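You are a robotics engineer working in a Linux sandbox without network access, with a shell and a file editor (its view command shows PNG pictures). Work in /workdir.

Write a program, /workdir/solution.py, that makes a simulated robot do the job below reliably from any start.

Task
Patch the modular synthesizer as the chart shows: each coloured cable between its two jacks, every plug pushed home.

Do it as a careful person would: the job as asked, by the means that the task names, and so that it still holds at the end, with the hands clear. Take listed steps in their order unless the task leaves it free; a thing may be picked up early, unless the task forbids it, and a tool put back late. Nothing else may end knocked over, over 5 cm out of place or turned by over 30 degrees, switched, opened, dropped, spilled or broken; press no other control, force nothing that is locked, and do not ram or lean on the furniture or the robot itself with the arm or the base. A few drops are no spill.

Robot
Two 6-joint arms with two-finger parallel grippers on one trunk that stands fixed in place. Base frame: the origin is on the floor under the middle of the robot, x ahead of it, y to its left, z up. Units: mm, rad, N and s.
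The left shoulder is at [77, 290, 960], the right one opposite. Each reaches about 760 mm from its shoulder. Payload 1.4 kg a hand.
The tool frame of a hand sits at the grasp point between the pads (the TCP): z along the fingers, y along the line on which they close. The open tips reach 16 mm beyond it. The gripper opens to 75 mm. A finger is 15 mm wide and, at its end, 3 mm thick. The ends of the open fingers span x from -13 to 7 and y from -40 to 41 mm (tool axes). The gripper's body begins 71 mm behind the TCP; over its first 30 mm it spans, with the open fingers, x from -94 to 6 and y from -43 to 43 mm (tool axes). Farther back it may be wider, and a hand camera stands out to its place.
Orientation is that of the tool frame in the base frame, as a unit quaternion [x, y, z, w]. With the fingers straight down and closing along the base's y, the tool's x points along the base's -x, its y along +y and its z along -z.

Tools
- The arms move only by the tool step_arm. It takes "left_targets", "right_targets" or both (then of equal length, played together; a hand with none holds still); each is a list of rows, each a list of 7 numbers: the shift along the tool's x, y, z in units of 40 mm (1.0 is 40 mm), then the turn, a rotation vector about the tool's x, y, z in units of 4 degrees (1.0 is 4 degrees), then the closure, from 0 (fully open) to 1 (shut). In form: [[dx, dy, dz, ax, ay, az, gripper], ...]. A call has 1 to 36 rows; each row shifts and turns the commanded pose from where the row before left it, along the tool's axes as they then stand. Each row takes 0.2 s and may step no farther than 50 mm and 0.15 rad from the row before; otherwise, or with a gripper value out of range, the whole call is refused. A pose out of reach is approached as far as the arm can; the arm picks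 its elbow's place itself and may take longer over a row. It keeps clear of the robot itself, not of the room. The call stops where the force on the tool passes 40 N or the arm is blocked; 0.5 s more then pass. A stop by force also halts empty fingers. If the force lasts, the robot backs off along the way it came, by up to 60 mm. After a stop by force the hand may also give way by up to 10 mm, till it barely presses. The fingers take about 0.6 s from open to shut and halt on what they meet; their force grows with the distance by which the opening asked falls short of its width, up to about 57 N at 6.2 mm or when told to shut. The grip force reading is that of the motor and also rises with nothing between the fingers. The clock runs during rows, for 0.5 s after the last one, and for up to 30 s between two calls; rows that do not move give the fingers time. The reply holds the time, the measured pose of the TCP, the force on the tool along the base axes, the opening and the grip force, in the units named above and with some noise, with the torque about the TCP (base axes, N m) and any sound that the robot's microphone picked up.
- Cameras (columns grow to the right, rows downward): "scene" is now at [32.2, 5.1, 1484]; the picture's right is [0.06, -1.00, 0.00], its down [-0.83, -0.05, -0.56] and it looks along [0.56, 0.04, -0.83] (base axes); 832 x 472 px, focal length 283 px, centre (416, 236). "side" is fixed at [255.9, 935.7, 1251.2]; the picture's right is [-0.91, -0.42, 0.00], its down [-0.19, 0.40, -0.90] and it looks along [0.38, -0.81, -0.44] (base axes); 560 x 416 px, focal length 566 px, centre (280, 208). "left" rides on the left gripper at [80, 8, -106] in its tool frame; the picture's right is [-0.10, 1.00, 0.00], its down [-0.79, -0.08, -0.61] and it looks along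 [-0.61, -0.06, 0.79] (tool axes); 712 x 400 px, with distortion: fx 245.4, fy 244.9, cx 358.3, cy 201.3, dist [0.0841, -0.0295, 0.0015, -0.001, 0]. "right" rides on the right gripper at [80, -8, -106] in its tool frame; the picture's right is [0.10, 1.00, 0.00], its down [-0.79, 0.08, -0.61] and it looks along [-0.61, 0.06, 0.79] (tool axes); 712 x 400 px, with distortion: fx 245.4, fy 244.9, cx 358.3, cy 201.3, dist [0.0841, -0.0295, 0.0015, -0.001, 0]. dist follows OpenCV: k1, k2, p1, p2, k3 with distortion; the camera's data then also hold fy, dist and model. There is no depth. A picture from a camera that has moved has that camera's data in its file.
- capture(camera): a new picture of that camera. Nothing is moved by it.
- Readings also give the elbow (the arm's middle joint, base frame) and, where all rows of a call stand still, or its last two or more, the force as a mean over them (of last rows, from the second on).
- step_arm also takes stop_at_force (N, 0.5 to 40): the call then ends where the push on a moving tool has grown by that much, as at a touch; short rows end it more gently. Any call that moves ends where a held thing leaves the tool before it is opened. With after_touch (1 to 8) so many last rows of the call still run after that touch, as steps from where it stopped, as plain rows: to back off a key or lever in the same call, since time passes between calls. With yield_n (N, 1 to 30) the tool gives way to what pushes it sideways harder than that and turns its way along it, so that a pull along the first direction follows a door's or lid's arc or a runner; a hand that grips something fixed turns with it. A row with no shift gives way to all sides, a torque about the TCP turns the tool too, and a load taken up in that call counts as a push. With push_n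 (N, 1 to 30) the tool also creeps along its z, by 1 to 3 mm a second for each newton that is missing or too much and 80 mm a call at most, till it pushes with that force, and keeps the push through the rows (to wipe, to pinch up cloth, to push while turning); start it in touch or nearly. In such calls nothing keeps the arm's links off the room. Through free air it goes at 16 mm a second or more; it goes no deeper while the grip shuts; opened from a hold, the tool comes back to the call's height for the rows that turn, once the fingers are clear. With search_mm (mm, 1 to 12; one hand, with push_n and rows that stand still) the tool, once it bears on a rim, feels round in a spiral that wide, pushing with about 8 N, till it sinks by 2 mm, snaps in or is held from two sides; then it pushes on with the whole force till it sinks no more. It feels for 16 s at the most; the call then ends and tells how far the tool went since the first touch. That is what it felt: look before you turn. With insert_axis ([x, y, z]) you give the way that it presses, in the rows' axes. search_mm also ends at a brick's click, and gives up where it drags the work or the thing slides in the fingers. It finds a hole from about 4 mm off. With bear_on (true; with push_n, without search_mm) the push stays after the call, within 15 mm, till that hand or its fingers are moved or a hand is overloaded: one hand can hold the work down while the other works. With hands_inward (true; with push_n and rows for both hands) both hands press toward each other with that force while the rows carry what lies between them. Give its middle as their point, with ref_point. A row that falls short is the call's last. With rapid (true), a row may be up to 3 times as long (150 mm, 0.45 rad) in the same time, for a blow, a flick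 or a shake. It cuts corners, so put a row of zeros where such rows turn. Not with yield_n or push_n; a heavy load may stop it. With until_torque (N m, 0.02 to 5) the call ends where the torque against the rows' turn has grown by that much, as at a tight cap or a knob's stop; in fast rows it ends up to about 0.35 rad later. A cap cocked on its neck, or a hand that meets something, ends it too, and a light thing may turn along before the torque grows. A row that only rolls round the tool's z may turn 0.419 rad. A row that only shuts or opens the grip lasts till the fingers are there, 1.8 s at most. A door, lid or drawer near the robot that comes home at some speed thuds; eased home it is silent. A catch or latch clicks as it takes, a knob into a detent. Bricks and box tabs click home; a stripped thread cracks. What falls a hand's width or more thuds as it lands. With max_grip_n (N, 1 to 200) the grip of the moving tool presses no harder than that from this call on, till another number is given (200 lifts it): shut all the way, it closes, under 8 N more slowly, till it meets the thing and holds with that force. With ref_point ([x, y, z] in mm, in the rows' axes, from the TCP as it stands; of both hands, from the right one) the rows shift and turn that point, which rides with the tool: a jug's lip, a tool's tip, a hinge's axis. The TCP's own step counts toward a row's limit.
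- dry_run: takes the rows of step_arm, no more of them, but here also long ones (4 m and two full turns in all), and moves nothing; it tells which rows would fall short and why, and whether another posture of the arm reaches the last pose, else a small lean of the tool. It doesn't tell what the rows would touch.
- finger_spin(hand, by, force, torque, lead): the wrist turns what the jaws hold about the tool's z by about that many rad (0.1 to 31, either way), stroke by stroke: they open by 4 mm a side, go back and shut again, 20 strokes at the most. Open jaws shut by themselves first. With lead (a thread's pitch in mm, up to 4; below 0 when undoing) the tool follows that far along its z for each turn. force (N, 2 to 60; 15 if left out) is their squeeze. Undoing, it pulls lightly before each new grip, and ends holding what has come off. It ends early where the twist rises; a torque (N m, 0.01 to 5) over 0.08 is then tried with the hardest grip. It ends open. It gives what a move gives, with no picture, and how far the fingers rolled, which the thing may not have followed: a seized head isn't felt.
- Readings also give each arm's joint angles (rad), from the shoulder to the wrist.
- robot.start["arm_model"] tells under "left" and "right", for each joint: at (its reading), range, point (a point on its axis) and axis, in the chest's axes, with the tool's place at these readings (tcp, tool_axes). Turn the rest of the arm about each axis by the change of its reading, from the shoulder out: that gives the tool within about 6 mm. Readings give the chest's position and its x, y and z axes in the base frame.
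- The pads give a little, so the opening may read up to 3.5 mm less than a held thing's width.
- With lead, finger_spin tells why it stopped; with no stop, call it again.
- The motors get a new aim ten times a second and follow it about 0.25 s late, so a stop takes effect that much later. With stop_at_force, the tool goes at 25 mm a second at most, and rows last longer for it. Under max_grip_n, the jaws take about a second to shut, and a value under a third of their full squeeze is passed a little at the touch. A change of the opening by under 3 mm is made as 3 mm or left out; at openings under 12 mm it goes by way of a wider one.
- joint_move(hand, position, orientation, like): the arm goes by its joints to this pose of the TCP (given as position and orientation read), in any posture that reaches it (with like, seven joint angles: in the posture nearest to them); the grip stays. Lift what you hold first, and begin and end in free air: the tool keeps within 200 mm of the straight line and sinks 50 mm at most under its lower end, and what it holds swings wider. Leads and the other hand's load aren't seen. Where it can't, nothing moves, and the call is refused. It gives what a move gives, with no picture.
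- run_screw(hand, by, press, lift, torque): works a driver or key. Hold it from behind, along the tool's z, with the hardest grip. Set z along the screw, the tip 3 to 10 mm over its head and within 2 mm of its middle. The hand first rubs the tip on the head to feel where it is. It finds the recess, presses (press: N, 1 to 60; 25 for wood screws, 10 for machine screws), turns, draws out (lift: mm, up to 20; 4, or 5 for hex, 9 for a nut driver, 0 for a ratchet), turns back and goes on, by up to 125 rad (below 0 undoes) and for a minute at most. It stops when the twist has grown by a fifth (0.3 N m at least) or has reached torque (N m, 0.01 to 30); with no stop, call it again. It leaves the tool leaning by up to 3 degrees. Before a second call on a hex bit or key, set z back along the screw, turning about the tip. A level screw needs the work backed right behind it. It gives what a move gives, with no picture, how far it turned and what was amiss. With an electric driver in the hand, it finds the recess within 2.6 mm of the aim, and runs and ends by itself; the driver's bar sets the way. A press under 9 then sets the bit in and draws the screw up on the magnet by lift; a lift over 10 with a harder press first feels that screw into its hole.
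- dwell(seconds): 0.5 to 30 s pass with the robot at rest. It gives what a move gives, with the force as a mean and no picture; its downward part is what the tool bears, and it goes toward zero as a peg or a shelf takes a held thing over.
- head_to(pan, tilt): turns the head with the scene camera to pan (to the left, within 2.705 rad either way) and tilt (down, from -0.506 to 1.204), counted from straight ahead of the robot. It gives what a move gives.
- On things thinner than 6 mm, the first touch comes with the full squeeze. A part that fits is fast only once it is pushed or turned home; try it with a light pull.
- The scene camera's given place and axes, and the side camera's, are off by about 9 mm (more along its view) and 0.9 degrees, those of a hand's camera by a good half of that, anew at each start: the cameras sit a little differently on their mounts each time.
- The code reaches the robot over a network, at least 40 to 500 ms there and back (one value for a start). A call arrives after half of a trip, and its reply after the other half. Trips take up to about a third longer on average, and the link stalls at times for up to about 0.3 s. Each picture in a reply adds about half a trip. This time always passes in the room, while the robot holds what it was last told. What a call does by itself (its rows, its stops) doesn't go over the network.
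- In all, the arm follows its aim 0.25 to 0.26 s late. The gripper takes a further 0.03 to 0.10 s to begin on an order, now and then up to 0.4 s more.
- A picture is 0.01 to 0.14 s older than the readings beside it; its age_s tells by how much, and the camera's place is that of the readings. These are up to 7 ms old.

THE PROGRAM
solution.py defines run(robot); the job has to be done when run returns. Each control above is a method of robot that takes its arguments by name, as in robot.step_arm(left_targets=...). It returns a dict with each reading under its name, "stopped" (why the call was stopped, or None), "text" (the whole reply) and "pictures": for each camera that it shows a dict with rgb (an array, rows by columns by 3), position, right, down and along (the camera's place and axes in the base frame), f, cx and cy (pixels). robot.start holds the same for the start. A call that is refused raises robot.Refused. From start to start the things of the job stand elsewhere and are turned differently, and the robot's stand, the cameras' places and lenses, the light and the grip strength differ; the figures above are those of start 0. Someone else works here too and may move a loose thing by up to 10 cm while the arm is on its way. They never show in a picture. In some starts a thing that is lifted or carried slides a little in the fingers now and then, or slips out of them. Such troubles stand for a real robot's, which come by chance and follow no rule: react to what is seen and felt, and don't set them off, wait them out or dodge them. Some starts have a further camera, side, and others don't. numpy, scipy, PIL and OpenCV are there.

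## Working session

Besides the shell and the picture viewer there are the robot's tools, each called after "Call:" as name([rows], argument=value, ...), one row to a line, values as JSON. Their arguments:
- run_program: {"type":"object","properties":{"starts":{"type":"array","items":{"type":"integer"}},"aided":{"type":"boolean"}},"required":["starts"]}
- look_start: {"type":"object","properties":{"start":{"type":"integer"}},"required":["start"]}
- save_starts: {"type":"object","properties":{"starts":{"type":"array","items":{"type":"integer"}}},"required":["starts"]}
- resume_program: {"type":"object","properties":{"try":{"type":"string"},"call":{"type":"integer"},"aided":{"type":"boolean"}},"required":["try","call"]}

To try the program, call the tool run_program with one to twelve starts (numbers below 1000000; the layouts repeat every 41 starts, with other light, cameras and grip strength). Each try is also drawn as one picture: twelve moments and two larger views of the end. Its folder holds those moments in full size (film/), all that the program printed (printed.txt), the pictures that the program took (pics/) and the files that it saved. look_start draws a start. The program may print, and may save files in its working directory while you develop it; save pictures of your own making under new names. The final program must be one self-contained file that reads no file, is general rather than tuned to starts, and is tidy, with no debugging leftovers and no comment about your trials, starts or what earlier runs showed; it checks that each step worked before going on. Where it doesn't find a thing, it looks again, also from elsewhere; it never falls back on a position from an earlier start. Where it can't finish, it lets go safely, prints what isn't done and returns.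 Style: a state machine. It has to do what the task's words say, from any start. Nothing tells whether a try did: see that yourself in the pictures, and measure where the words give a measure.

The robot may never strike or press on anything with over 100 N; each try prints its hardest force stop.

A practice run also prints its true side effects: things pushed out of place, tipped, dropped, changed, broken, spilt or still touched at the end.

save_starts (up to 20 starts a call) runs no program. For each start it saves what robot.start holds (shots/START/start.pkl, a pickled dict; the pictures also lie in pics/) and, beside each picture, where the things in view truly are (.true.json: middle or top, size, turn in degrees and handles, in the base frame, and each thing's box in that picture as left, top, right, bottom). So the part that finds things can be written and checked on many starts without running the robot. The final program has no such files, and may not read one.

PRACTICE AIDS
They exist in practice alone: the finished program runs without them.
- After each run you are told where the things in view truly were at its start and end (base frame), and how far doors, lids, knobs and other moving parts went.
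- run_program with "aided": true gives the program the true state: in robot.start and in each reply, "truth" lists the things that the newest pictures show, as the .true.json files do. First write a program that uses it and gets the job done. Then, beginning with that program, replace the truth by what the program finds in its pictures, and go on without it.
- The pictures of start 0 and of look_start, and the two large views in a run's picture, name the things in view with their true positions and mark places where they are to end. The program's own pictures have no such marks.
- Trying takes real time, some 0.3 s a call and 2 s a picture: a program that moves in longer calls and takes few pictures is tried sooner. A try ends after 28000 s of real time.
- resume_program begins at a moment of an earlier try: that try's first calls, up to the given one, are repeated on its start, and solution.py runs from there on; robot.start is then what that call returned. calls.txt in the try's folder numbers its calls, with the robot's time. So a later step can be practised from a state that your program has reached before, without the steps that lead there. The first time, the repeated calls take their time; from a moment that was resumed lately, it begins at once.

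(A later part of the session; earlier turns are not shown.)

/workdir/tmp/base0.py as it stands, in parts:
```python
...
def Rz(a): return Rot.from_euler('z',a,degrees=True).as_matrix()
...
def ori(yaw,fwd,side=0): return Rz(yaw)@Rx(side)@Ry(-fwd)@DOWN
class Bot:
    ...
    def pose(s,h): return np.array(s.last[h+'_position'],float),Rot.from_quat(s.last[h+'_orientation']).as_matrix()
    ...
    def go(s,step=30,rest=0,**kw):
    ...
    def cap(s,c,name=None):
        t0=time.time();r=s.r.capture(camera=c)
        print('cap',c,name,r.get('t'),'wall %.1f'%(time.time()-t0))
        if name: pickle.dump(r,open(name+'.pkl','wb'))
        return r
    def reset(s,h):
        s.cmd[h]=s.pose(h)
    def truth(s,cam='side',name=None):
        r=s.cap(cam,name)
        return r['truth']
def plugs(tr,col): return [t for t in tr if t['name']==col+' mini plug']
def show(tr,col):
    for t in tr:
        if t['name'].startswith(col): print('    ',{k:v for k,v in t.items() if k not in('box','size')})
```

View /workdir/tmp/a.png

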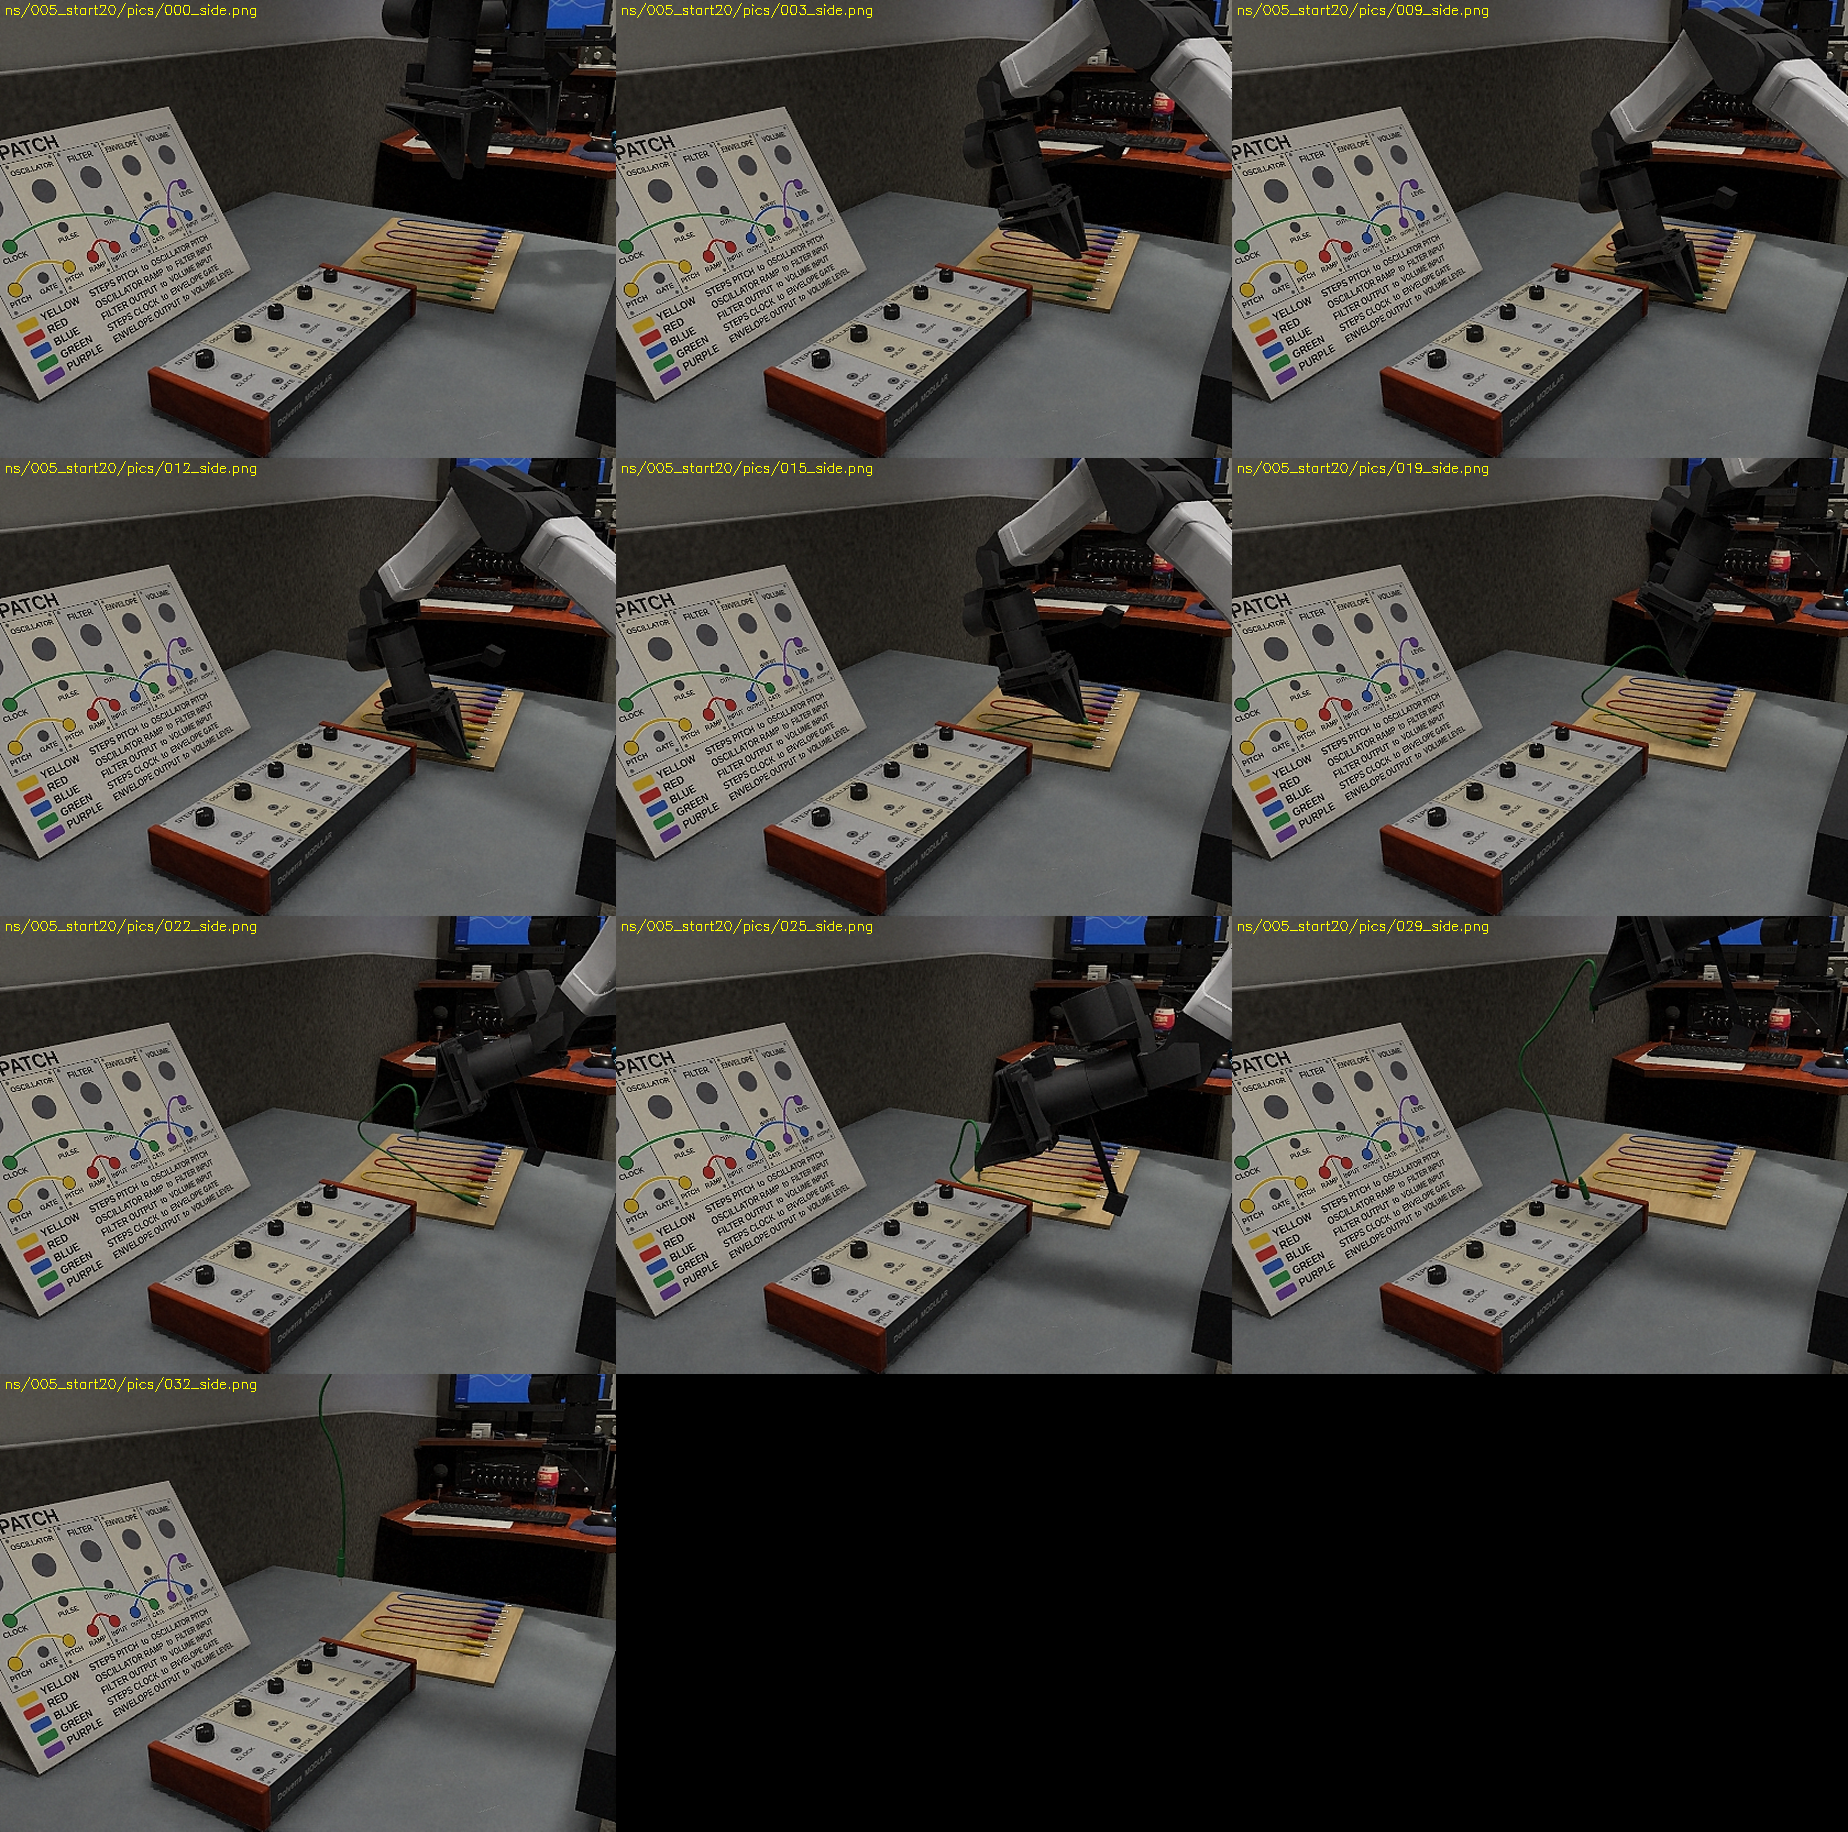

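View /workdir/tmp/b.png

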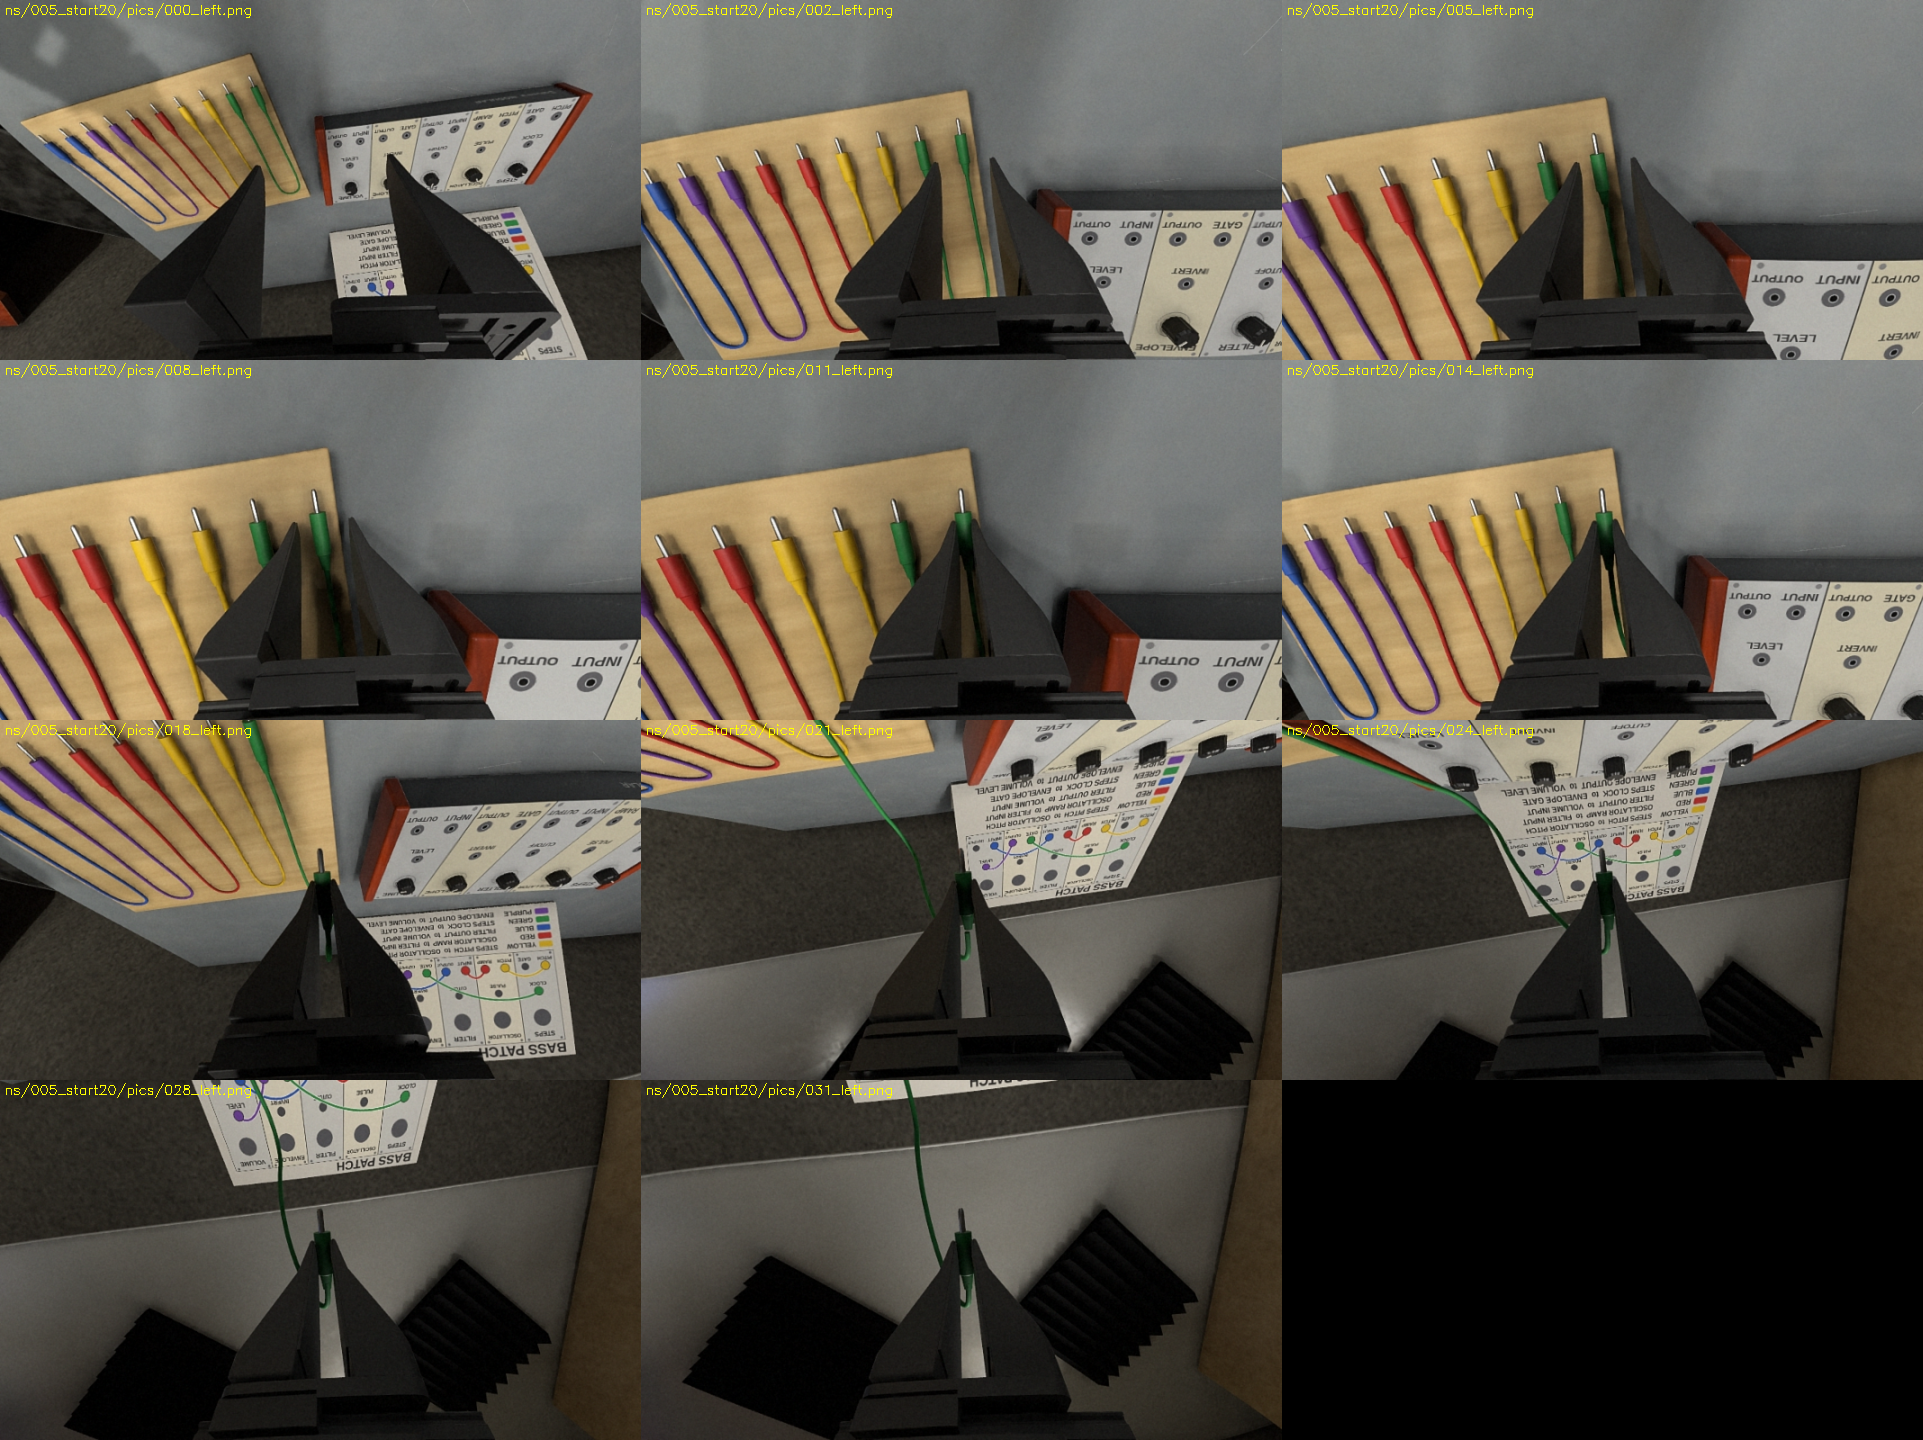

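```bash
cd /workdir; cat >> tmp/base0.py <<'E'
def synth_truth(b):
    kn={}
    for i in range(8):
        for t in b.r.capture(camera='side')['truth']:
            if 'modular' in t['name']: kn[t['name']]=t
    print({k:v['centre'] for k,v in kn.items()})
    o={'gain':-132,'decay':-66,'cutoff':0,'tune':66,'tempo':132}
    A=[(v,kn['modular %s knob'%k]['centre'][:2]) for k,v in o.items() if 'modular %s knob'%k in kn]
    s=np.array([a[0] for a in A]);P=np.array([a[1] for a in A])
    d,c=np.polyfit(s,P,1);d/=np.linalg.norm(d);yaw=np.degrees(np.arctan2(-d[0],d[1]))
    c=np.r_[c,788]-Rz(yaw)@[36,0,0]
    print('synth',c,yaw)
    return c,yaw
JACK=np.array([[-50,148.5-33*k,0] for k in range(10)]+[[-8,132-66*k,0] for k in range(5)],float)
def axis(t):
    y=np.radians(t['yaw']);a=np.radians(t['tilt']);return np.array([np.sin(a)*np.sin(y),-np.sin(a)*np.cos(y),np.cos(a)])
def settle(b,h,p,R,n=3,tol=0.7):
    for i in range(n):
        pm,Rm=b.pose(h);e=p-pm
        if np.linalg.norm(e)<tol: break
        b.go(**{h:(b.cmd[h][0]+e*0.8,b.cmd[h][1])})
E
cat tmp/base0.py > solution.py; cat >> solution.py <<'E'
def run(robot):
    b=Bot(robot)
    tr=robot.start['truth']
    P=sorted(plugs(tr,'green'),key=lambda t:-t['centre'][1])[1];print(P)
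    sc,sy=synth_truth(b)
    yaw=P['yaw']+90;c=np.array(P['centre']);ax=Rz(yaw)@[-1,0,0]
    R=ori(yaw,-27);g=c-ax*3
    tcp=g-R@[0,0,8]
    b.go(left=(tcp+[0,0,80],R,0.6),right=([265,-350,976],ori(0,0)))
    b.go(left=(tcp+[0,0,25],R))
    r=b.go(left=(tcp+[0,0,-12],R),step=3,stop_at_force=8)
    b.reset('left');p,R=b.pose('left')
    b.go(left=(p,R,1),rest=4);b.cap('left','l3');show(b.truth(),'green')
    b.go(left=(p+[0,0,60],R))
    J=sc+Rz(sy)@JACK[6];print('jack',J)
    R=ori(sy,63)
    b.go(left=(np.r_[p[:2],880],R))
    b.go(left=(J+[0,0,75],R))
    for dz in (30,30,15,15,5,5):
        b.cap('left','h%d'%dz)
        t=max(plugs(b.truth(),'green'),key=lambda t:t['centre'][2]);a=axis(t);tip=t['centre']-25*a;print(t,a,'tip-jack',tip-J)
        D=Rot.from_rotvec(np.cross(a,[0,0,1])).as_matrix()
        pm,Rm=b.pose('left');R=D@Rm;p=J+[0,0,dz]+D@(pm-tip)
        b.go(left=(p,R));settle(b,'left',p,R)
    b.cap('left','pre')
    t=max(plugs(b.truth(),'green'),key=lambda t:t['centre'][2]);a=axis(t);tip=t['centre']-25*a;print(t,a,'tip-jack',tip-J)
    p,R=b.cmd['left']
    for k in range(16):
        b.go(left=(p-[0,0,3*(k+1)],R),rest=2)
        t=max(plugs(b.truth(),'green'),key=lambda t:t['centre'][2]);a=axis(t);tip=t['centre']-25*a;print('  tip-jack',tip-J,t['tilt'],t['yaw'],b.last['left_moment'],[l for l in b.last['text'].split('\n') if 'sound' in l or 'click' in l])
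    b.cap('left','post')
E
```

```text
(no output)
```

Call:
run_program(starts=[20], aided=true)

```text
start 20: the program ran to its end; ended at 58 s after 88 calls; force stops 0; side effects: modular green b is still touched; picture: runs/006_start20/film.png
truly, at the start (base frame, mm): yellow synth cable middle [478.0, 45.0, 751.0]; yellow mini plug middle [366.0, 52.0, 754.0], turned -84.0 degrees; yellow mini plug middle [370.0, 16.0, 754.0], turned -84.0 degrees; red synth cable middle [485.0, -25.0, 751.0]; red mini plug middle [373.0, -18.0, 754.0], turned -84.0 degrees; red mini plug middle [377.0, -54.0, 754.0], turned -84.0 degrees; blue synth cable middle [499.0, -164.0, 751.0]; blue mini plug middle [387.0, -157.0, 754.0], turned -84.0 degrees; blue mini plug middle [391.0, -193.0, 754.0], turned -84.0 degrees; green synth cable middle [472.0, 114.0, 751.0]; green mini plug middle [359.0, 121.0, 754.0], turned -84.0 degrees; green mini plug middle [363.0, 86.0, 754.0], turned -84.0 degrees; purple synth cable middle [492.0, -94.0, 751.0]; purple mini plug middle [380.0, -88.0, 754.0], turned -84.0 degrees; purple mini plug middle [384.0, -123.0, 754.0], turned -84.0 degrees; modular gain knob middle [521.0, 233.0, 796.0], turned to 218.0 degrees (shut 0.0, open 270.0)
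truly, at the end (base frame, mm): yellow synth cable middle [478.0, 45.0, 751.0]; yellow mini plug middle [366.0, 52.0, 754.0], turned -84.0 degrees; yellow mini plug middle [370.0, 16.0, 754.0], turned -84.0 degrees; red synth cable middle [485.0, -25.0, 751.0]; red mini plug middle [373.0, -18.0, 754.0], turned -84.0 degrees; red mini plug middle [377.0, -54.0, 754.0], turned -84.0 degrees; blue synth cable middle [499.0, -164.0, 751.0]; blue mini plug middle [387.0, -157.0, 754.0], turned -84.0 degrees; blue mini plug middle [391.0, -193.0, 754.0], turned -84.0 degrees; green synth cable middle [433.0, 142.0, 756.0]; green mini plug middle [288.0, 117.0, 747.0], turned -76.0 degrees; green mini plug middle [389.0, 79.0, 775.0], turned -64.0 degrees; purple synth cable middle [492.0, -94.0, 751.0]; purple mini plug middle [380.0, -88.0, 754.0], turned -84.0 degrees; purple mini plug middle [384.0, -123.0, 754.0], turned -84.0 degrees; cable board middle [459.0, -27.0, 744.0], turned -84.0 degrees
truly, parts that move: modular gain knob turns from 0 (shut) to 270 (open) degrees: 218 at the start, 218 to 218 on the way, 218 at the end
.6  70.8 810.3] err [-8.87 73.96 39.88] [ 22.87 -50.44   1.12] F [-4.2, 1.3, 0.0] gap 8.4 58.5 None [] wall 0.6
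cap side None None wall 0.4
  tip-jack [48.4  22.62 -0.91] 81 -64.0 [0.01, -0.03, 0.0] []
left t 46.5 n 1 p [375.3  71.4 809.1] err [-6.17 74.56 41.68] [ 22.88 -50.56   1.28] F [-4.5, 2.1, 0.2] gap 8.4 57.5 None [] wall 0.7
cap side None None wall 0.3
  tip-jack [51.4  22.62 -1.91] 81 -64.0 [-0.01, -0.07, 0.03] []
left t 47.8 n 1 p [377.2  72.2 807.4] err [-4.27 75.36 42.98] [ 22.79 -50.59   1.36] F [-4.3, 1.3, 0.1] gap 8.4 58.3 None [] wall 0.6
cap side None None wall 0.3
  tip-jack [52.4  23.62 -3.91] 81 -64.0 [-0.02, -0.03, 0.03] []
left t 49.0 n 1 p [379.1  72.7 805.9] err [-2.37 75.86 44.48] [ 22.78 -50.45   1.38] F [-3.2, 1.8, 0.8] gap 8.4 58.1 None [] wall 0.6
cap side None None wall 0.3
  tip-jack [54.4  24.62 -4.91] 81 -64.0 [-0.02, -0.02, 0.04] []
left t 50.3 n 1 p [381.4  74.5 803.9] err [-0.07 77.66 45.48] [ 22.74 -50.49   1.52] F [-4.8, 0.7, 0.4] gap 8.4 58.0 None [] wall 0.6
cap side None None wall 0.4
  tip-jack [57.4  25.62 -6.91] 81 -64.0 [-0.01, -0.07, 0.03] []
left t 51.6 n 1 p [383.8  75.5 802. ] err [ 2.33 78.66 46.58] [ 22.74 -50.35   1.54] F [-5.4, 1.3, 0.8] gap 8.4 57.8 None [] wall 0.7
cap side None None wall 0.3
  tip-jack [59.4  26.62 -8.91] 81 -64.0 [-0.05, -0.01, -0.01] []
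left t 52.9 n 1 p [385.7  76.1 800.9] err [ 4.23 79.26 48.48] [ 22.74 -50.35   1.54] F [-4.4, 2.1, 1.0] gap 8.4 58.4 None [] wall 0.6
cap side None None wall 0.3
  tip-jack [61.4  27.62 -9.91] 81 -64.0 [-0.03, 0.0, 0.03] []
left t 54.2 n 1 p [387.8  77.3 798.9] err [ 6.33 80.46 49.48] [ 22.73 -50.37   1.36] F [-2.9, 1.6, 0.2] gap 8.4 57.8 None [] wall 0.6
cap side None None wall 0.3
  tip-jack [ 63.4   28.62 -11.91] 81 -64.0 [-0.02, -0.02, 0.02] []
left t 55.4 n 1 p [389.7  78.2 797.6] err [ 8.23 81.36 51.18] [ 22.67 -50.5    1.43] F [-3.0, 1.5, 0.4] gap 8.4 58.1 None [] wall 0.6
cap side None None wall 0.4
  tip-jack [ 65.4   29.62 -12.91] 81 -64.0 [-0.09, 0.02, 0.04] []
left t 56.7 n 1 p [392.   79.2 795.9] err [10.53 82.36 52.48] [ 22.67 -50.36   1.45] F [-4.8, 1.9, 0.4] gap 8.4 58.5 None [] wall 0.5
cap side None None wall 0.3
  tip-jack [ 67.4   30.62 -14.91] 81 -64.0 [-0.02, -0.03, 0.04] []
left t 58.0 n 1 p [394.6  80.4 794.6] err [13.13 83.56 54.18] [ 22.67 -50.36   1.45] F [-4.2, 1.6, 0.8] gap 8.4 58.0 None [] wall 0.6
cap side None None wall 0.4
  tip-jack [ 70.4   31.62 -16.91] 81 -64.0 [-0.02, -0.01, 0.02] []
cap left post None wall 0.5
```

```bash
cd /workdir; R=runs/006_start20; grep -v "^cap" $R/printed.txt | head -32 | cut -c1-260
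```

```text
{'name': 'green mini plug', 'centre': [363.0, 86.0, 754.0], 'size': [10.0, 10.0, 50.0], 'yaw': -84.0, 'tilt': 90, 'foot_top_z': [749.0, 759.0]}
{'modular gain knob': [521.0, 233.0, 796.0]}
solution.py:60: RankWarning: Polyfit may be poorly conditioned
  d,c=np.polyfit(s,P,1);d/=np.linalg.norm(d);yaw=np.degrees(np.arctan2(-d[0],d[1]))
synth [275.2   83.64 788.  ] 114.09499988111715
left t 3.2 n 8 p [371.1  88.5 840.2] err [ 1.5   1.81 -0.93] [-0.21 -1.22 -0.75] F [-4.5, 2.4, -0.3] gap 30.4 0.2 None [] wall 0.6
right t 3.2 n 8 p [ 264.9 -349.9  975. ] err [-0.1  0.1 -1. ] [-0.11  0.46 -0.57] F [1.5, 0.0, 0.2] gap 75.2 0.0 None [] wall 0.6
left t 4.4 n 2 p [368.9  89.3 788.1] err [-0.7   2.61  1.97] [ 0.23 -0.   -0.63] F [-0.8, 0.6, 1.3] gap 30.4 0.0 None [] wall 0.3
left t 6.9 n 13 p [368.2  88.9 773.9] err [-1.4   2.21 24.77] [ 0.14  0.58 -0.38] F [3.7, -0.8, 2.3] gap 30.4 0.1 stopped in row 10 (left hand): the force on the tool changed by as much as was asked; the commanded pose now lies on the row's line, as far along 
left t 8.7 n 1 p [367.9  88.7 774.2] err [-0.3 -0.2  0.3] [0.03 0.   0.11] F [1.9, -0.7, 0.4] gap 8.4 58.0 None [] wall 0.9
     {'name': 'green synth cable', 'centre': [471.0, 114.0, 751.0], 'corners': [[385.0, 90.0, 754.0], [547.0, 108.0, 751.0], [544.0, 136.0, 751.0], [382.0, 123.0, 754.0]], 'top_z': 754.0}
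     {'name': 'green mini plug', 'centre': [359.0, 121.0, 754.0], 'yaw': -85.0, 'tilt': 90, 'foot_top_z': [749.0, 759.0]}
     {'name': 'green mini plug', 'centre': [362.0, 89.0, 754.0], 'yaw': -88.0, 'tilt': 89, 'foot_top_z': [749.0, 760.0]}
left t 9.8 n 2 p [371.7  85.8 827.3] err [ 3.5 -3.1 -6.6] [-0.46 -1.33  0.24] F [1.0, -0.2, -1.7] gap 8.4 58.3 None [] wall 0.7
jack [340.8  58.2 788. ]
left t 12.5 n 20 p [368.5  85.7 852.4] err [  0.3  -3.2 -27.6] [-49.02  26.79 -45.18] F [0.9, 0.5, 0.0] gap 8.4 57.9 None [] wall 2.0
left t 13.5 n 2 p [325.   90.2 869.6] err [-15.8  32.    6.6] [-47.61  28.25 -44.79] F [2.9, -2.2, 0.1] gap 8.4 58.5 None [] wall 0.8
{'name': 'green mini plug', 'centre': [325.0, 93.0, 854.0], 'size': [10.0, 10.0, 50.0], 'yaw': -41.0, 'tilt': 53, 'foot_top_z': [833.0, 874.0]} [-0.52 -0.6   0.6 ] tip-jack [-2.7  49.87 50.95]
left t 15.2 n 16 p [328.8  86.3 864.2] err [-17.68  24.36   9.  ] [ 11.75 -16.36 -12.09] F [-3.4, 1.7, -0.2] gap 8.4 58.3 None [] wall 1.2
left t 16.0 n 1 p [328.6  82.3 862.6] err [-32.02  39.85  14.6 ] [ 11.13 -16.05 -12.65] F [-3.0, 2.1, 0.2] gap 8.4 58.1 None [] wall 0.6
left t 16.8 n 1 p [331.5  77.6 859.6] err [-43.43  51.44  17.52] [ 10.75 -16.29 -12.89] F [-3.1, 2.3, 0.7] gap 8.4 57.5 None [] wall 0.6
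left t 17.6 n 1 p [333.9  74.1 857.7] err [-53.01  60.46  19.15] [ 10.68 -16.56 -13.01] F [-2.4, 0.8, 0.4] gap 8.4 58.0 None [] wall 0.5
{'name': 'green mini plug', 'centre': [330.0, 76.0, 839.0], 'size': [10.0, 10.0, 50.0], 'yaw': -65.0, 'tilt': 77, 'foot_top_z': [827.0, 850.0]} [-0.88 -0.41  0.22] tip-jack [11.28 28.09 45.38]
left t 18.7 n 6 p [332.3  75.2 856.7] err [-17.15  16.68   7.14] [ 23.61 -50.11  -0.03] F [0.7, 0.0, -0.4] gap 8.4 57.8 None [] wall 0.6
left t 19.5 n 1 p [332.8  74.3 857.2] err [-30.37  29.13  13.36] [ 23.5  -50.15   0.21] F [-0.6, 1.3, 0.0] gap 8.4 58.0 None [] wall 0.5
left t 20.2 n 1 p [334.  73. 857.] err [-42.49  40.45  19.27] [ 23.36 -50.42   0.16] F [-2.6, 1.9, -0.7] gap 8.4 58.2 None [] wall 0.4
left t 21.0 n 1 p [335.2  72.4 856.3] err [-53.65  51.44  24.53] [ 23.22 -50.35   0.4 ] F [-3.0, 1.2, -0.2] gap 8.4 58.0 None [] wall 0.6
{'name': 'green mini plug', 'centre': [331.0, 74.0, 838.0], 'size': [10.0, 10.0, 50.0], 'yaw': -64.0, 'tilt': 78, 'foot_top_z': [826.0, 849.0]} [-0.88 -0.43  0.21] tip-jack [12.18 26.52 44.8 ]
left t 22.3 n 2 p [296.7 114.  842.1] err [-52.32  55.44   8.24] [ 24.46 -48.46  -0.  ] F [2.3, -1.5, -1.2] gap 8.4 58.2 None [] wall 0.7
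left t 23.5 n 3 p [344.8  66.  850.6] err [-46.07  51.79  23.33] [ 21.81 -51.53   0.7 ] F [-2.4, 1.0, 0.7] gap 8.4 57.7 None [] wall 1.0
left t 24.3 n 1 p [347.6  66.1 847.6] err [-46.65  57.84  33.73] [ 22.49 -50.64   0.62] F [-4.4, 2.9, 0.3] gap 8.4 58.2 None [] wall 0.8
left t 25.0 n 1 p [353.4  65.1 840.8] err [-41.98  62.86  37.92] [ 22.63 -50.63   0.81] F [-2.9, 2.0, -0.1] gap 8.4 57.7 None [] wall 0.5
```

```bash
mkdir -p /workdir/src; cd /workdir; cat > src/a_head.py <<'E'
import copy

import cv2
import numpy as np
from scipy.optimize import least_squares
from scipy.spatial.transform import Rotation

# ---------------------------------------------------------------- geometry

UP = np.array([0.0, 0.0, 1.0])


def turn(vector):
    """The rotation matrix of a rotation vector (rad)."""
    return cv2.Rodrigues(np.asarray(vector, float))[0]


def turn_vector(matrix):
    return Rotation.from_matrix(matrix).as_rotvec()


def about_x(degrees):
    return turn([np.radians(degrees), 0, 0])


def about_y(degrees):
    return turn([0, np.radians(degrees), 0])


def about_z(degrees):
    return turn([0, 0, np.radians(degrees)])


def unit(vector):
    vector = np.asarray(vector, float)
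    return vector / np.maximum(np.linalg.norm(vector, axis=-1, keepdims=True), 1e-9)


def norm(vector):
    return float(np.linalg.norm(vector))


def heading(vector):
    return float(np.degrees(np.arctan2(vector[1], vector[0])))


def wrap(degrees):
    return (degrees + 180.0) % 360.0 - 180.0


class Pose:
    """A frame: its origin p and its axes, the columns of R."""

    def __init__(self, p=(0, 0, 0), R=None):
        self.p = np.array(p, float)
        self.R = np.eye(3) if R is None else np.array(R, float)

    def __matmul__(self, other):
        return Pose(self.R @ other.p + self.p, self.R @ other.R)

    def __call__(self, points):
        return np.asarray(points, float) @ self.R.T + self.p

    def inv(self):
        return Pose(-self.R.T @ self.p, self.R.T)

    def shifted(self, shift):
        return Pose(self.p + shift, self.R)

    def nudged(self, twist):
        """Shifted by twist[:3] and turned about its own origin by twist[3:]."""
        return Pose(self.p + twist[:3], turn(twist[3:]) @ self.R)

    def minus(self, other):
        """The twist that nudges other onto this pose."""
        return np.r_[self.p - other.p, turn_vector(self.R @ other.R.T)]


def hand_axes(yaw, forward, sideways=0.0):
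    """Tool axes with the fingers down, then leaned forward and sideways and turned by yaw (degrees)."""
    return about_z(yaw) @ about_x(sideways) @ about_y(-forward) @ np.diag([-1.0, 1.0, -1.0])


class View:
    """A picture and the camera that took it."""

    def __init__(self, picture):
        self.rgb = np.ascontiguousarray(picture["rgb"], np.uint8)
        self.height, self.width = self.rgb.shape[:2]
        self.focal = np.array([picture["f"], picture.get("fy", picture["f"])], float)
        self.centre = np.array([picture["cx"], picture["cy"]], float)
        self.dist = np.array(picture.get("dist", np.zeros(5)), float)
        u, _, vt = np.linalg.svd(np.column_stack([picture[k] for k in ("right", "down", "along")]))
        self.pose = Pose(picture["position"], u @ vt)

    def at(self, pose):
        """The same picture with the camera taken to be at this pose."""
        other = copy.copy(self)
        other.pose = pose
        return other

    def _distort(self, x, y):
        k1, k2, p1, p2, k3 = self.dist
        r2 = np.minimum(x * x + y * y, 3.2)
        radial = 1 + r2 * (k1 + r2 * (k2 + r2 * k3))
        return (x * radial + 2 * p1 * x * y + p2 * (r2 + 2 * x * x),
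                y * radial + p1 * (r2 + 2 * y * y) + 2 * p2 * x * y)

    def project(self, points):
        local = (np.asarray(points, float) - self.pose.p) @ self.pose.R
        depth = np.maximum(local[..., 2], 1.0)
        pixels = np.stack(self._distort(local[..., 0] / depth, local[..., 1] / depth), -1)
        return np.where(local[..., 2:] > 1.0, pixels * self.focal + self.centre, -1e4)

    def rays(self, pixels):
        seen = (np.asarray(pixels, float) - self.centre) / self.focal
        x, y = seen[..., 0], seen[..., 1]
        for _ in range(6):
            dx, dy = self._distort(x, y)
            x, y = x + (seen[..., 0] - dx), y + (seen[..., 1] - dy)
        return unit(np.stack([x, y, np.ones_like(x)], -1)) @ self.pose.R.T

    def on_level(self, pixels, z):
        """Where the rays through these pixels meet the level plane at height z."""
        rays = self.rays(pixels)
        reach = (z - self.pose.p[2]) / np.minimum(rays[..., 2], -1e-3)
        return self.pose.p + rays * reach[..., None]

    def shows(self, pixels, margin=0):
        u, v = pixels[..., 0], pixels[..., 1]
        return (u >= margin) & (v >= margin) & (u < self.width - margin) & (v < self.height - margin)

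    def sample(self, points, image=None):
        """The picture (or an image of its size) at a two-dimensional grid of points."""
        pixels = self.project(points).astype(np.float32)
        return cv2.remap(self.rgb if image is None else image, pixels[..., 0], pixels[..., 1], cv2.INTER_LINEAR)


E
cat > src/b_panel.py <<'E'
# ---------------------------------------------------------------- the synthesizer's panel
# Panel frame: origin in the middle of the panel's face, x toward its knobs, y to the left, z up.

PANEL_Z = 788.0
MODULES = {"STEPS": ("PITCH", "GATE", "CLOCK"), "OSCILLATOR": ("PITCH", "RAMP", "PULSE"),
           "FILTER": ("INPUT", "OUTPUT", "CUTOFF"), "ENVELOPE": ("GATE", "OUTPUT", "INVERT"),
           "VOLUME": ("INPUT", "OUTPUT", "LEVEL")}
MODULE_Y = 132.0 - 66.0 * np.arange(5)
JACKS = {f"{module} {label}": np.array([x, middle + dy, 0.0])
         for (module, labels), middle in zip(MODULES.items(), MODULE_Y)
         for label, (x, dy) in zip(labels, ((-50.0, 16.5), (-50.0, -16.5), (-8.0, 0.0)))}
KNOBS = np.array([[36.0, y, 0.0] for y in MODULE_Y])
LANDMARKS = np.array(list(JACKS.values()) + [[x, y, 0.0] for x in (-70.0, 70.0) for y in MODULE_Y[1:] + 33])
DRAWING_SCALE = 4.0
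DRAWING_HALF = np.array([100.0, 200.0])


def draw_panel():
    """The panel as seen from above, its knob side at the top."""
    image = np.full((*(2 * DRAWING_SCALE * DRAWING_HALF).astype(int), 3), 120, np.uint8)

    def fixed(x, y):
        return tuple(int(round(16 * ((half - v) * DRAWING_SCALE - 0.5))) for half, v in zip(DRAWING_HALF[::-1], (y, x)))

    def box(x0, y0, x1, y1, colour):
        cv2.rectangle(image, fixed(x0, y0), fixed(x1, y1), colour, -1, cv2.LINE_AA, 4)

    def disc(x, y, radius, grey):
        cv2.circle(image, fixed(x, y), int(16 * DRAWING_SCALE * radius), (grey,) * 3, -1, cv2.LINE_AA, 4)

    def write(x, y, text, width, height):
        canvas = np.zeros((60, 60 * len(text)), np.uint8)
        cv2.putText(canvas, text, (5, 50), cv2.FONT_HERSHEY_SIMPLEX, 1.6, 255, 5)
        left, top, w, h = cv2.boundingRect(canvas)
        size = (int(width * DRAWING_SCALE), int(height * DRAWING_SCALE))
        ink = cv2.resize(canvas[top:top + h, left:left + w], size, interpolation=cv2.INTER_AREA)[..., None] / 255.0
        u, v = (int(round(c / 16 - s / 2 + 0.5)) for c, s in zip(fixed(x, y), size))
        area = image[v:v + size[1], u:u + size[0]]
        area[:] = area * (1 - ink) + 60 * ink

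    box(-100, 165, -75, -165, (50, 50, 50))
    for side in (1, -1):
        box(-78, 165 * side, 78, 179 * side, (170, 60, 30))
    for index, (module, y) in enumerate(zip(MODULES, MODULE_Y)):
        box(-75, y + 33, 75, y - 33, (226, 216, 186) if index % 2 else (215, 215, 218))
        write(62.5, y, module, min(5.9 * len(module) + 4, 54), 6.5)
        disc(36, y, 10, 35)
        for dx in (-71.2, 71.2):
            disc(dx, y + 27, 2, 150)
            disc(dx, y - 27, 2, 150)
    for y in MODULE_Y[1:] + 33:
        box(-75, y + 0.15, 75, y - 0.15, (90, 90, 90))
    for name, (x, y, _) in JACKS.items():
        label = name.split()[1]
        write(x - 12.6, y, label, min(5.5 * len(label) - 1.3 * label.count("I") ** 0.5 * 2, 27.7), 5.2)
        for radius, grey in ((6.2, 115), (3.0, 170), (2.0, 25)):
            disc(x, y, radius, grey)
    return image


PANEL_DRAWING = draw_panel()
PANEL_GREY = cv2.cvtColor(PANEL_DRAWING, cv2.COLOR_RGB2GRAY).astype(np.float32)


def level_grid(centre, half, step, z):
    """Points on a level plane, laid out as a picture from above with x at its top and y at its left."""
    xs = centre[0] + np.arange(half[0] - step / 2, -half[0], -step)
    ys = centre[1] + np.arange(half[1] - step / 2, -half[1], -step)
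    x, y = np.meshgrid(xs, ys, indexing="ij")
    return np.stack([x, y, np.full_like(x, z)], -1)


def search_panel(view):
    """Where the panel lies in a picture from well above, and how well it matches there (0 to 1)."""
    def features(rgb):
        light = np.log(rgb.astype(np.float32) + 12)
        return np.dstack([light.mean(2), 1.5 * (light[..., 0] - light[..., 1]), light[..., 1] - light[..., 2]])

    step = 2.5
    drawing = cv2.resize(PANEL_DRAWING, None, fx=0.1, fy=0.1, interpolation=cv2.INTER_AREA)[9:-9, 8:-8]
    drawing = features(cv2.GaussianBlur(drawing, (0, 0), 0.7))
    grid = level_grid((0, 0), (300, 460), step, 0.0)
    best = (-1.0, None)
    for yaw in np.arange(-60, 61, 2.0):
        frame = Pose((500, 270, PANEL_Z), about_z(yaw))
        scores = cv2.matchTemplate(features(view.sample(frame(grid))), drawing, cv2.TM_CCOEFF_NORMED)
        _, score, _, (u, v) = cv2.minMaxLoc(scores)
        if score > best[0]:
            corner = grid[v, u] - [(drawing.shape[0] - 1) * step / 2, (drawing.shape[1] - 1) * step / 2, 0]
            best = (score, Pose(frame(corner), frame.R))
    return best[1], best[0]


def peak(scores):
    """The place of the highest score, to a fraction of a cell, and that score."""
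    _, top, _, (u, v) = cv2.minMaxLoc(scores)
    place = np.array([u, v], float)
    for axis, (line, i) in enumerate(((scores[v], u), (scores[:, u], v))):
        if 0 < i < len(line) - 1:
            place[axis] += 0.5 * (line[i + 1] - line[i - 1]) / max(2 * top - line[i - 1] - line[i + 1], 1e-6)
    return place, top


def landmark_scores(view, grey, radius):
    """For each landmark in view (the view is in the panel frame): its expected pixel and its match at each shift."""
    pad = radius + 40
    padded = cv2.copyMakeBorder(grey, pad, pad, pad, pad, cv2.BORDER_REPLICATE)
    found = []
    for mark in LANDMARKS:
        pixel = view.project(mark)
        corners = view.project(mark + np.array([[9, 12, 0], [9, -12, 0], [-9, 12, 0], [-9, -12, 0]]))
        if not view.shows(pixel, 6 - radius // 2) or corners.min() < -1e3:
            continue
        half = np.clip(np.abs(corners - pixel).max(0), 4, 24).astype(int)
        middle = np.round(pixel).astype(int)
        u, v = np.meshgrid(*(m + (np.arange(3 * (2 * h + 1)) - 3 * h - 1) / 3 for m, h in zip(middle, half)))
        spots = ((DRAWING_HALF - view.on_level(np.stack([u, v], -1), 0.0)[..., :2]) * DRAWING_SCALE - 0.5)
        spots = spots.astype(np.float32)
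        patch = cv2.remap(PANEL_GREY, spots[..., 1], spots[..., 0], cv2.INTER_LINEAR, borderMode=cv2.BORDER_REPLICATE)
        patch = cv2.GaussianBlur(patch, (0, 0), 2.2)[1::3, 1::3]
        low, high = middle - half - radius + pad, middle + half + radius + pad + 1
        window = padded[low[1]:high[1], low[0]:high[0]]
        found.append((mark, pixel, cv2.matchTemplate(window, patch, cv2.TM_CCOEFF_NORMED)))
    return found


def fit_camera(view, expected, marks, pixels):
    """The camera pose that puts the marks at these pixels, held loosely to the expected pose."""
    slack = np.r_[np.full(3, 6.0), np.full(3, np.radians(2.0))]

    def misfit(twist):
        miss = (view.at(expected.nudged(twist * slack)).project(marks) - pixels) / 0.3
        length = np.linalg.norm(miss, axis=1, keepdims=True) + 1e-9
        return np.r_[(miss * np.sqrt(4 * np.log1p(length ** 2 / 4)) / length).ravel(), twist]

    start = view.pose.minus(expected) / slack
    return expected.nudged(least_squares(misfit, start, max_nfev=25).x * slack)


def track_panel(view, radius=20):
    """Refines the pose of a view given in the panel frame. Returns it with the landmarks that fit, or None."""
    grey = cv2.cvtColor(view.rgb, cv2.COLOR_RGB2GRAY).astype(np.float32)
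    expected = view.pose
    for reach, slop in ((radius, 4), (7, 3), (3, 2)):
        found = landmark_scores(view, grey, reach)
        if len(found) < 4:
            return None
        spread = np.ones((2 * slop + 1,) * 2, np.uint8)
        votes = sum(cv2.dilate(np.maximum(scores - 0.4, 0) ** 2, spread) for _, _, scores in found)
        _, _, _, shift = cv2.minMaxLoc(cv2.GaussianBlur(votes, (0, 0), 1.5))
        low = np.maximum(np.array(shift) - slop - 1, 0)
        marks, pixels = [], []
        for mark, pixel, scores in found:
            place, score = peak(scores[low[1]:shift[1] + slop + 2, low[0]:shift[0] + slop + 2])
            if score > 0.55:
                marks.append(mark)
                pixels.append(pixel + place + low - reach)
        if len(marks) < 4:
            return None
        marks, pixels = np.array(marks), np.array(pixels)
        view = view.at(fit_camera(view, expected, marks, pixels))
    good = np.linalg.norm(view.project(marks) - pixels, axis=1) < 1.0
    return (view.pose, marks[good]) if good.sum() >= 4 else None


E
cat > tmp/t1.py <<'E'
import sys,pickle,time
exec(open('src/a_head.py').read()+open('src/b_panel.py').read())
np.set_printoptions(precision=2,suppress=True,linewidth=200)
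cv2.imwrite('tmp/a.png',PANEL_DRAWING[...,::-1])
ld=lambda n,c:View(pickle.load(open(f'runs/004_start0/{n}.pkl','rb'))['pictures'][c])
t=time.time();P,s=search_panel(ld('s0','scene'));print(P.p,heading(P.R[:,0]),s,time.time()-t)
T=Pose((551,340,788),about_z(7.4))
for n in ['l0','l1','l2','l3','l4','l5','l6']:
    v=ld(n,'left');t=time.time()
    P,s=search_panel(v);print(n,P.p,heading(P.R[:,0]),s,time.time()-t)
    t=time.time();r=track_panel(v.at(T.inv()@v.pose),30)
    if r: 
        d=(T@r[0]).minus(v.pose);print('   ',d[:3],np.degrees(d[3:]),len(r[1]),time.time()-t)
E
python3 tmp/t1.py
```

```text
[569.09 335.25 788.  ] 8.0 0.8955968022346497 1.4760258197784424
l0 [555.49 336.53 788.  ] 4.0 0.5299004912376404 1.4751899242401123
    [-0.5   3.32  5.89] [-1.55  1.37  2.66] 19 0.16822290420532227
l1 [557.99 336.71 788.  ] 4.0 0.44574210047721863 1.4661023616790771
    [-0.27  3.43  6.64] [-1.26  1.69  2.42] 17 0.24619746208190918
l2 [567.43 344.9  788.  ] 2.0 0.48616158962249756 1.4285554885864258
    [-4.14  1.84  2.87] [-2.41  2.07  1.66] 20 0.25308823585510254
l3 [552.65 341.35 788.  ] 4.0 0.4222017526626587 1.4479193687438965
    [-1.93  1.48  3.76] [-1.96  1.65  2.62] 18 0.22625303268432617
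l4 [593.96 332.67 788.  ] 6.000000000000001 0.4213685393333435 1.4295573234558105
    [-3.67  6.78  3.26] [-0.77  2.38  1.7 ] 19 0.14158010482788086
l5 [593.96 332.67 788.  ] 6.000000000000001 0.42850223183631897 1.4194631576538086
    [-4.06  7.03  3.63] [-0.85  2.33  1.67] 19 0.1452033519744873
l6 [593.96 332.67 788.  ] 6.000000000000001 0.4319600760936737 1.4149823188781738
    [-3.84  6.5   3.59] [-0.81  2.36  1.69] 19 0.13224577903747559
```

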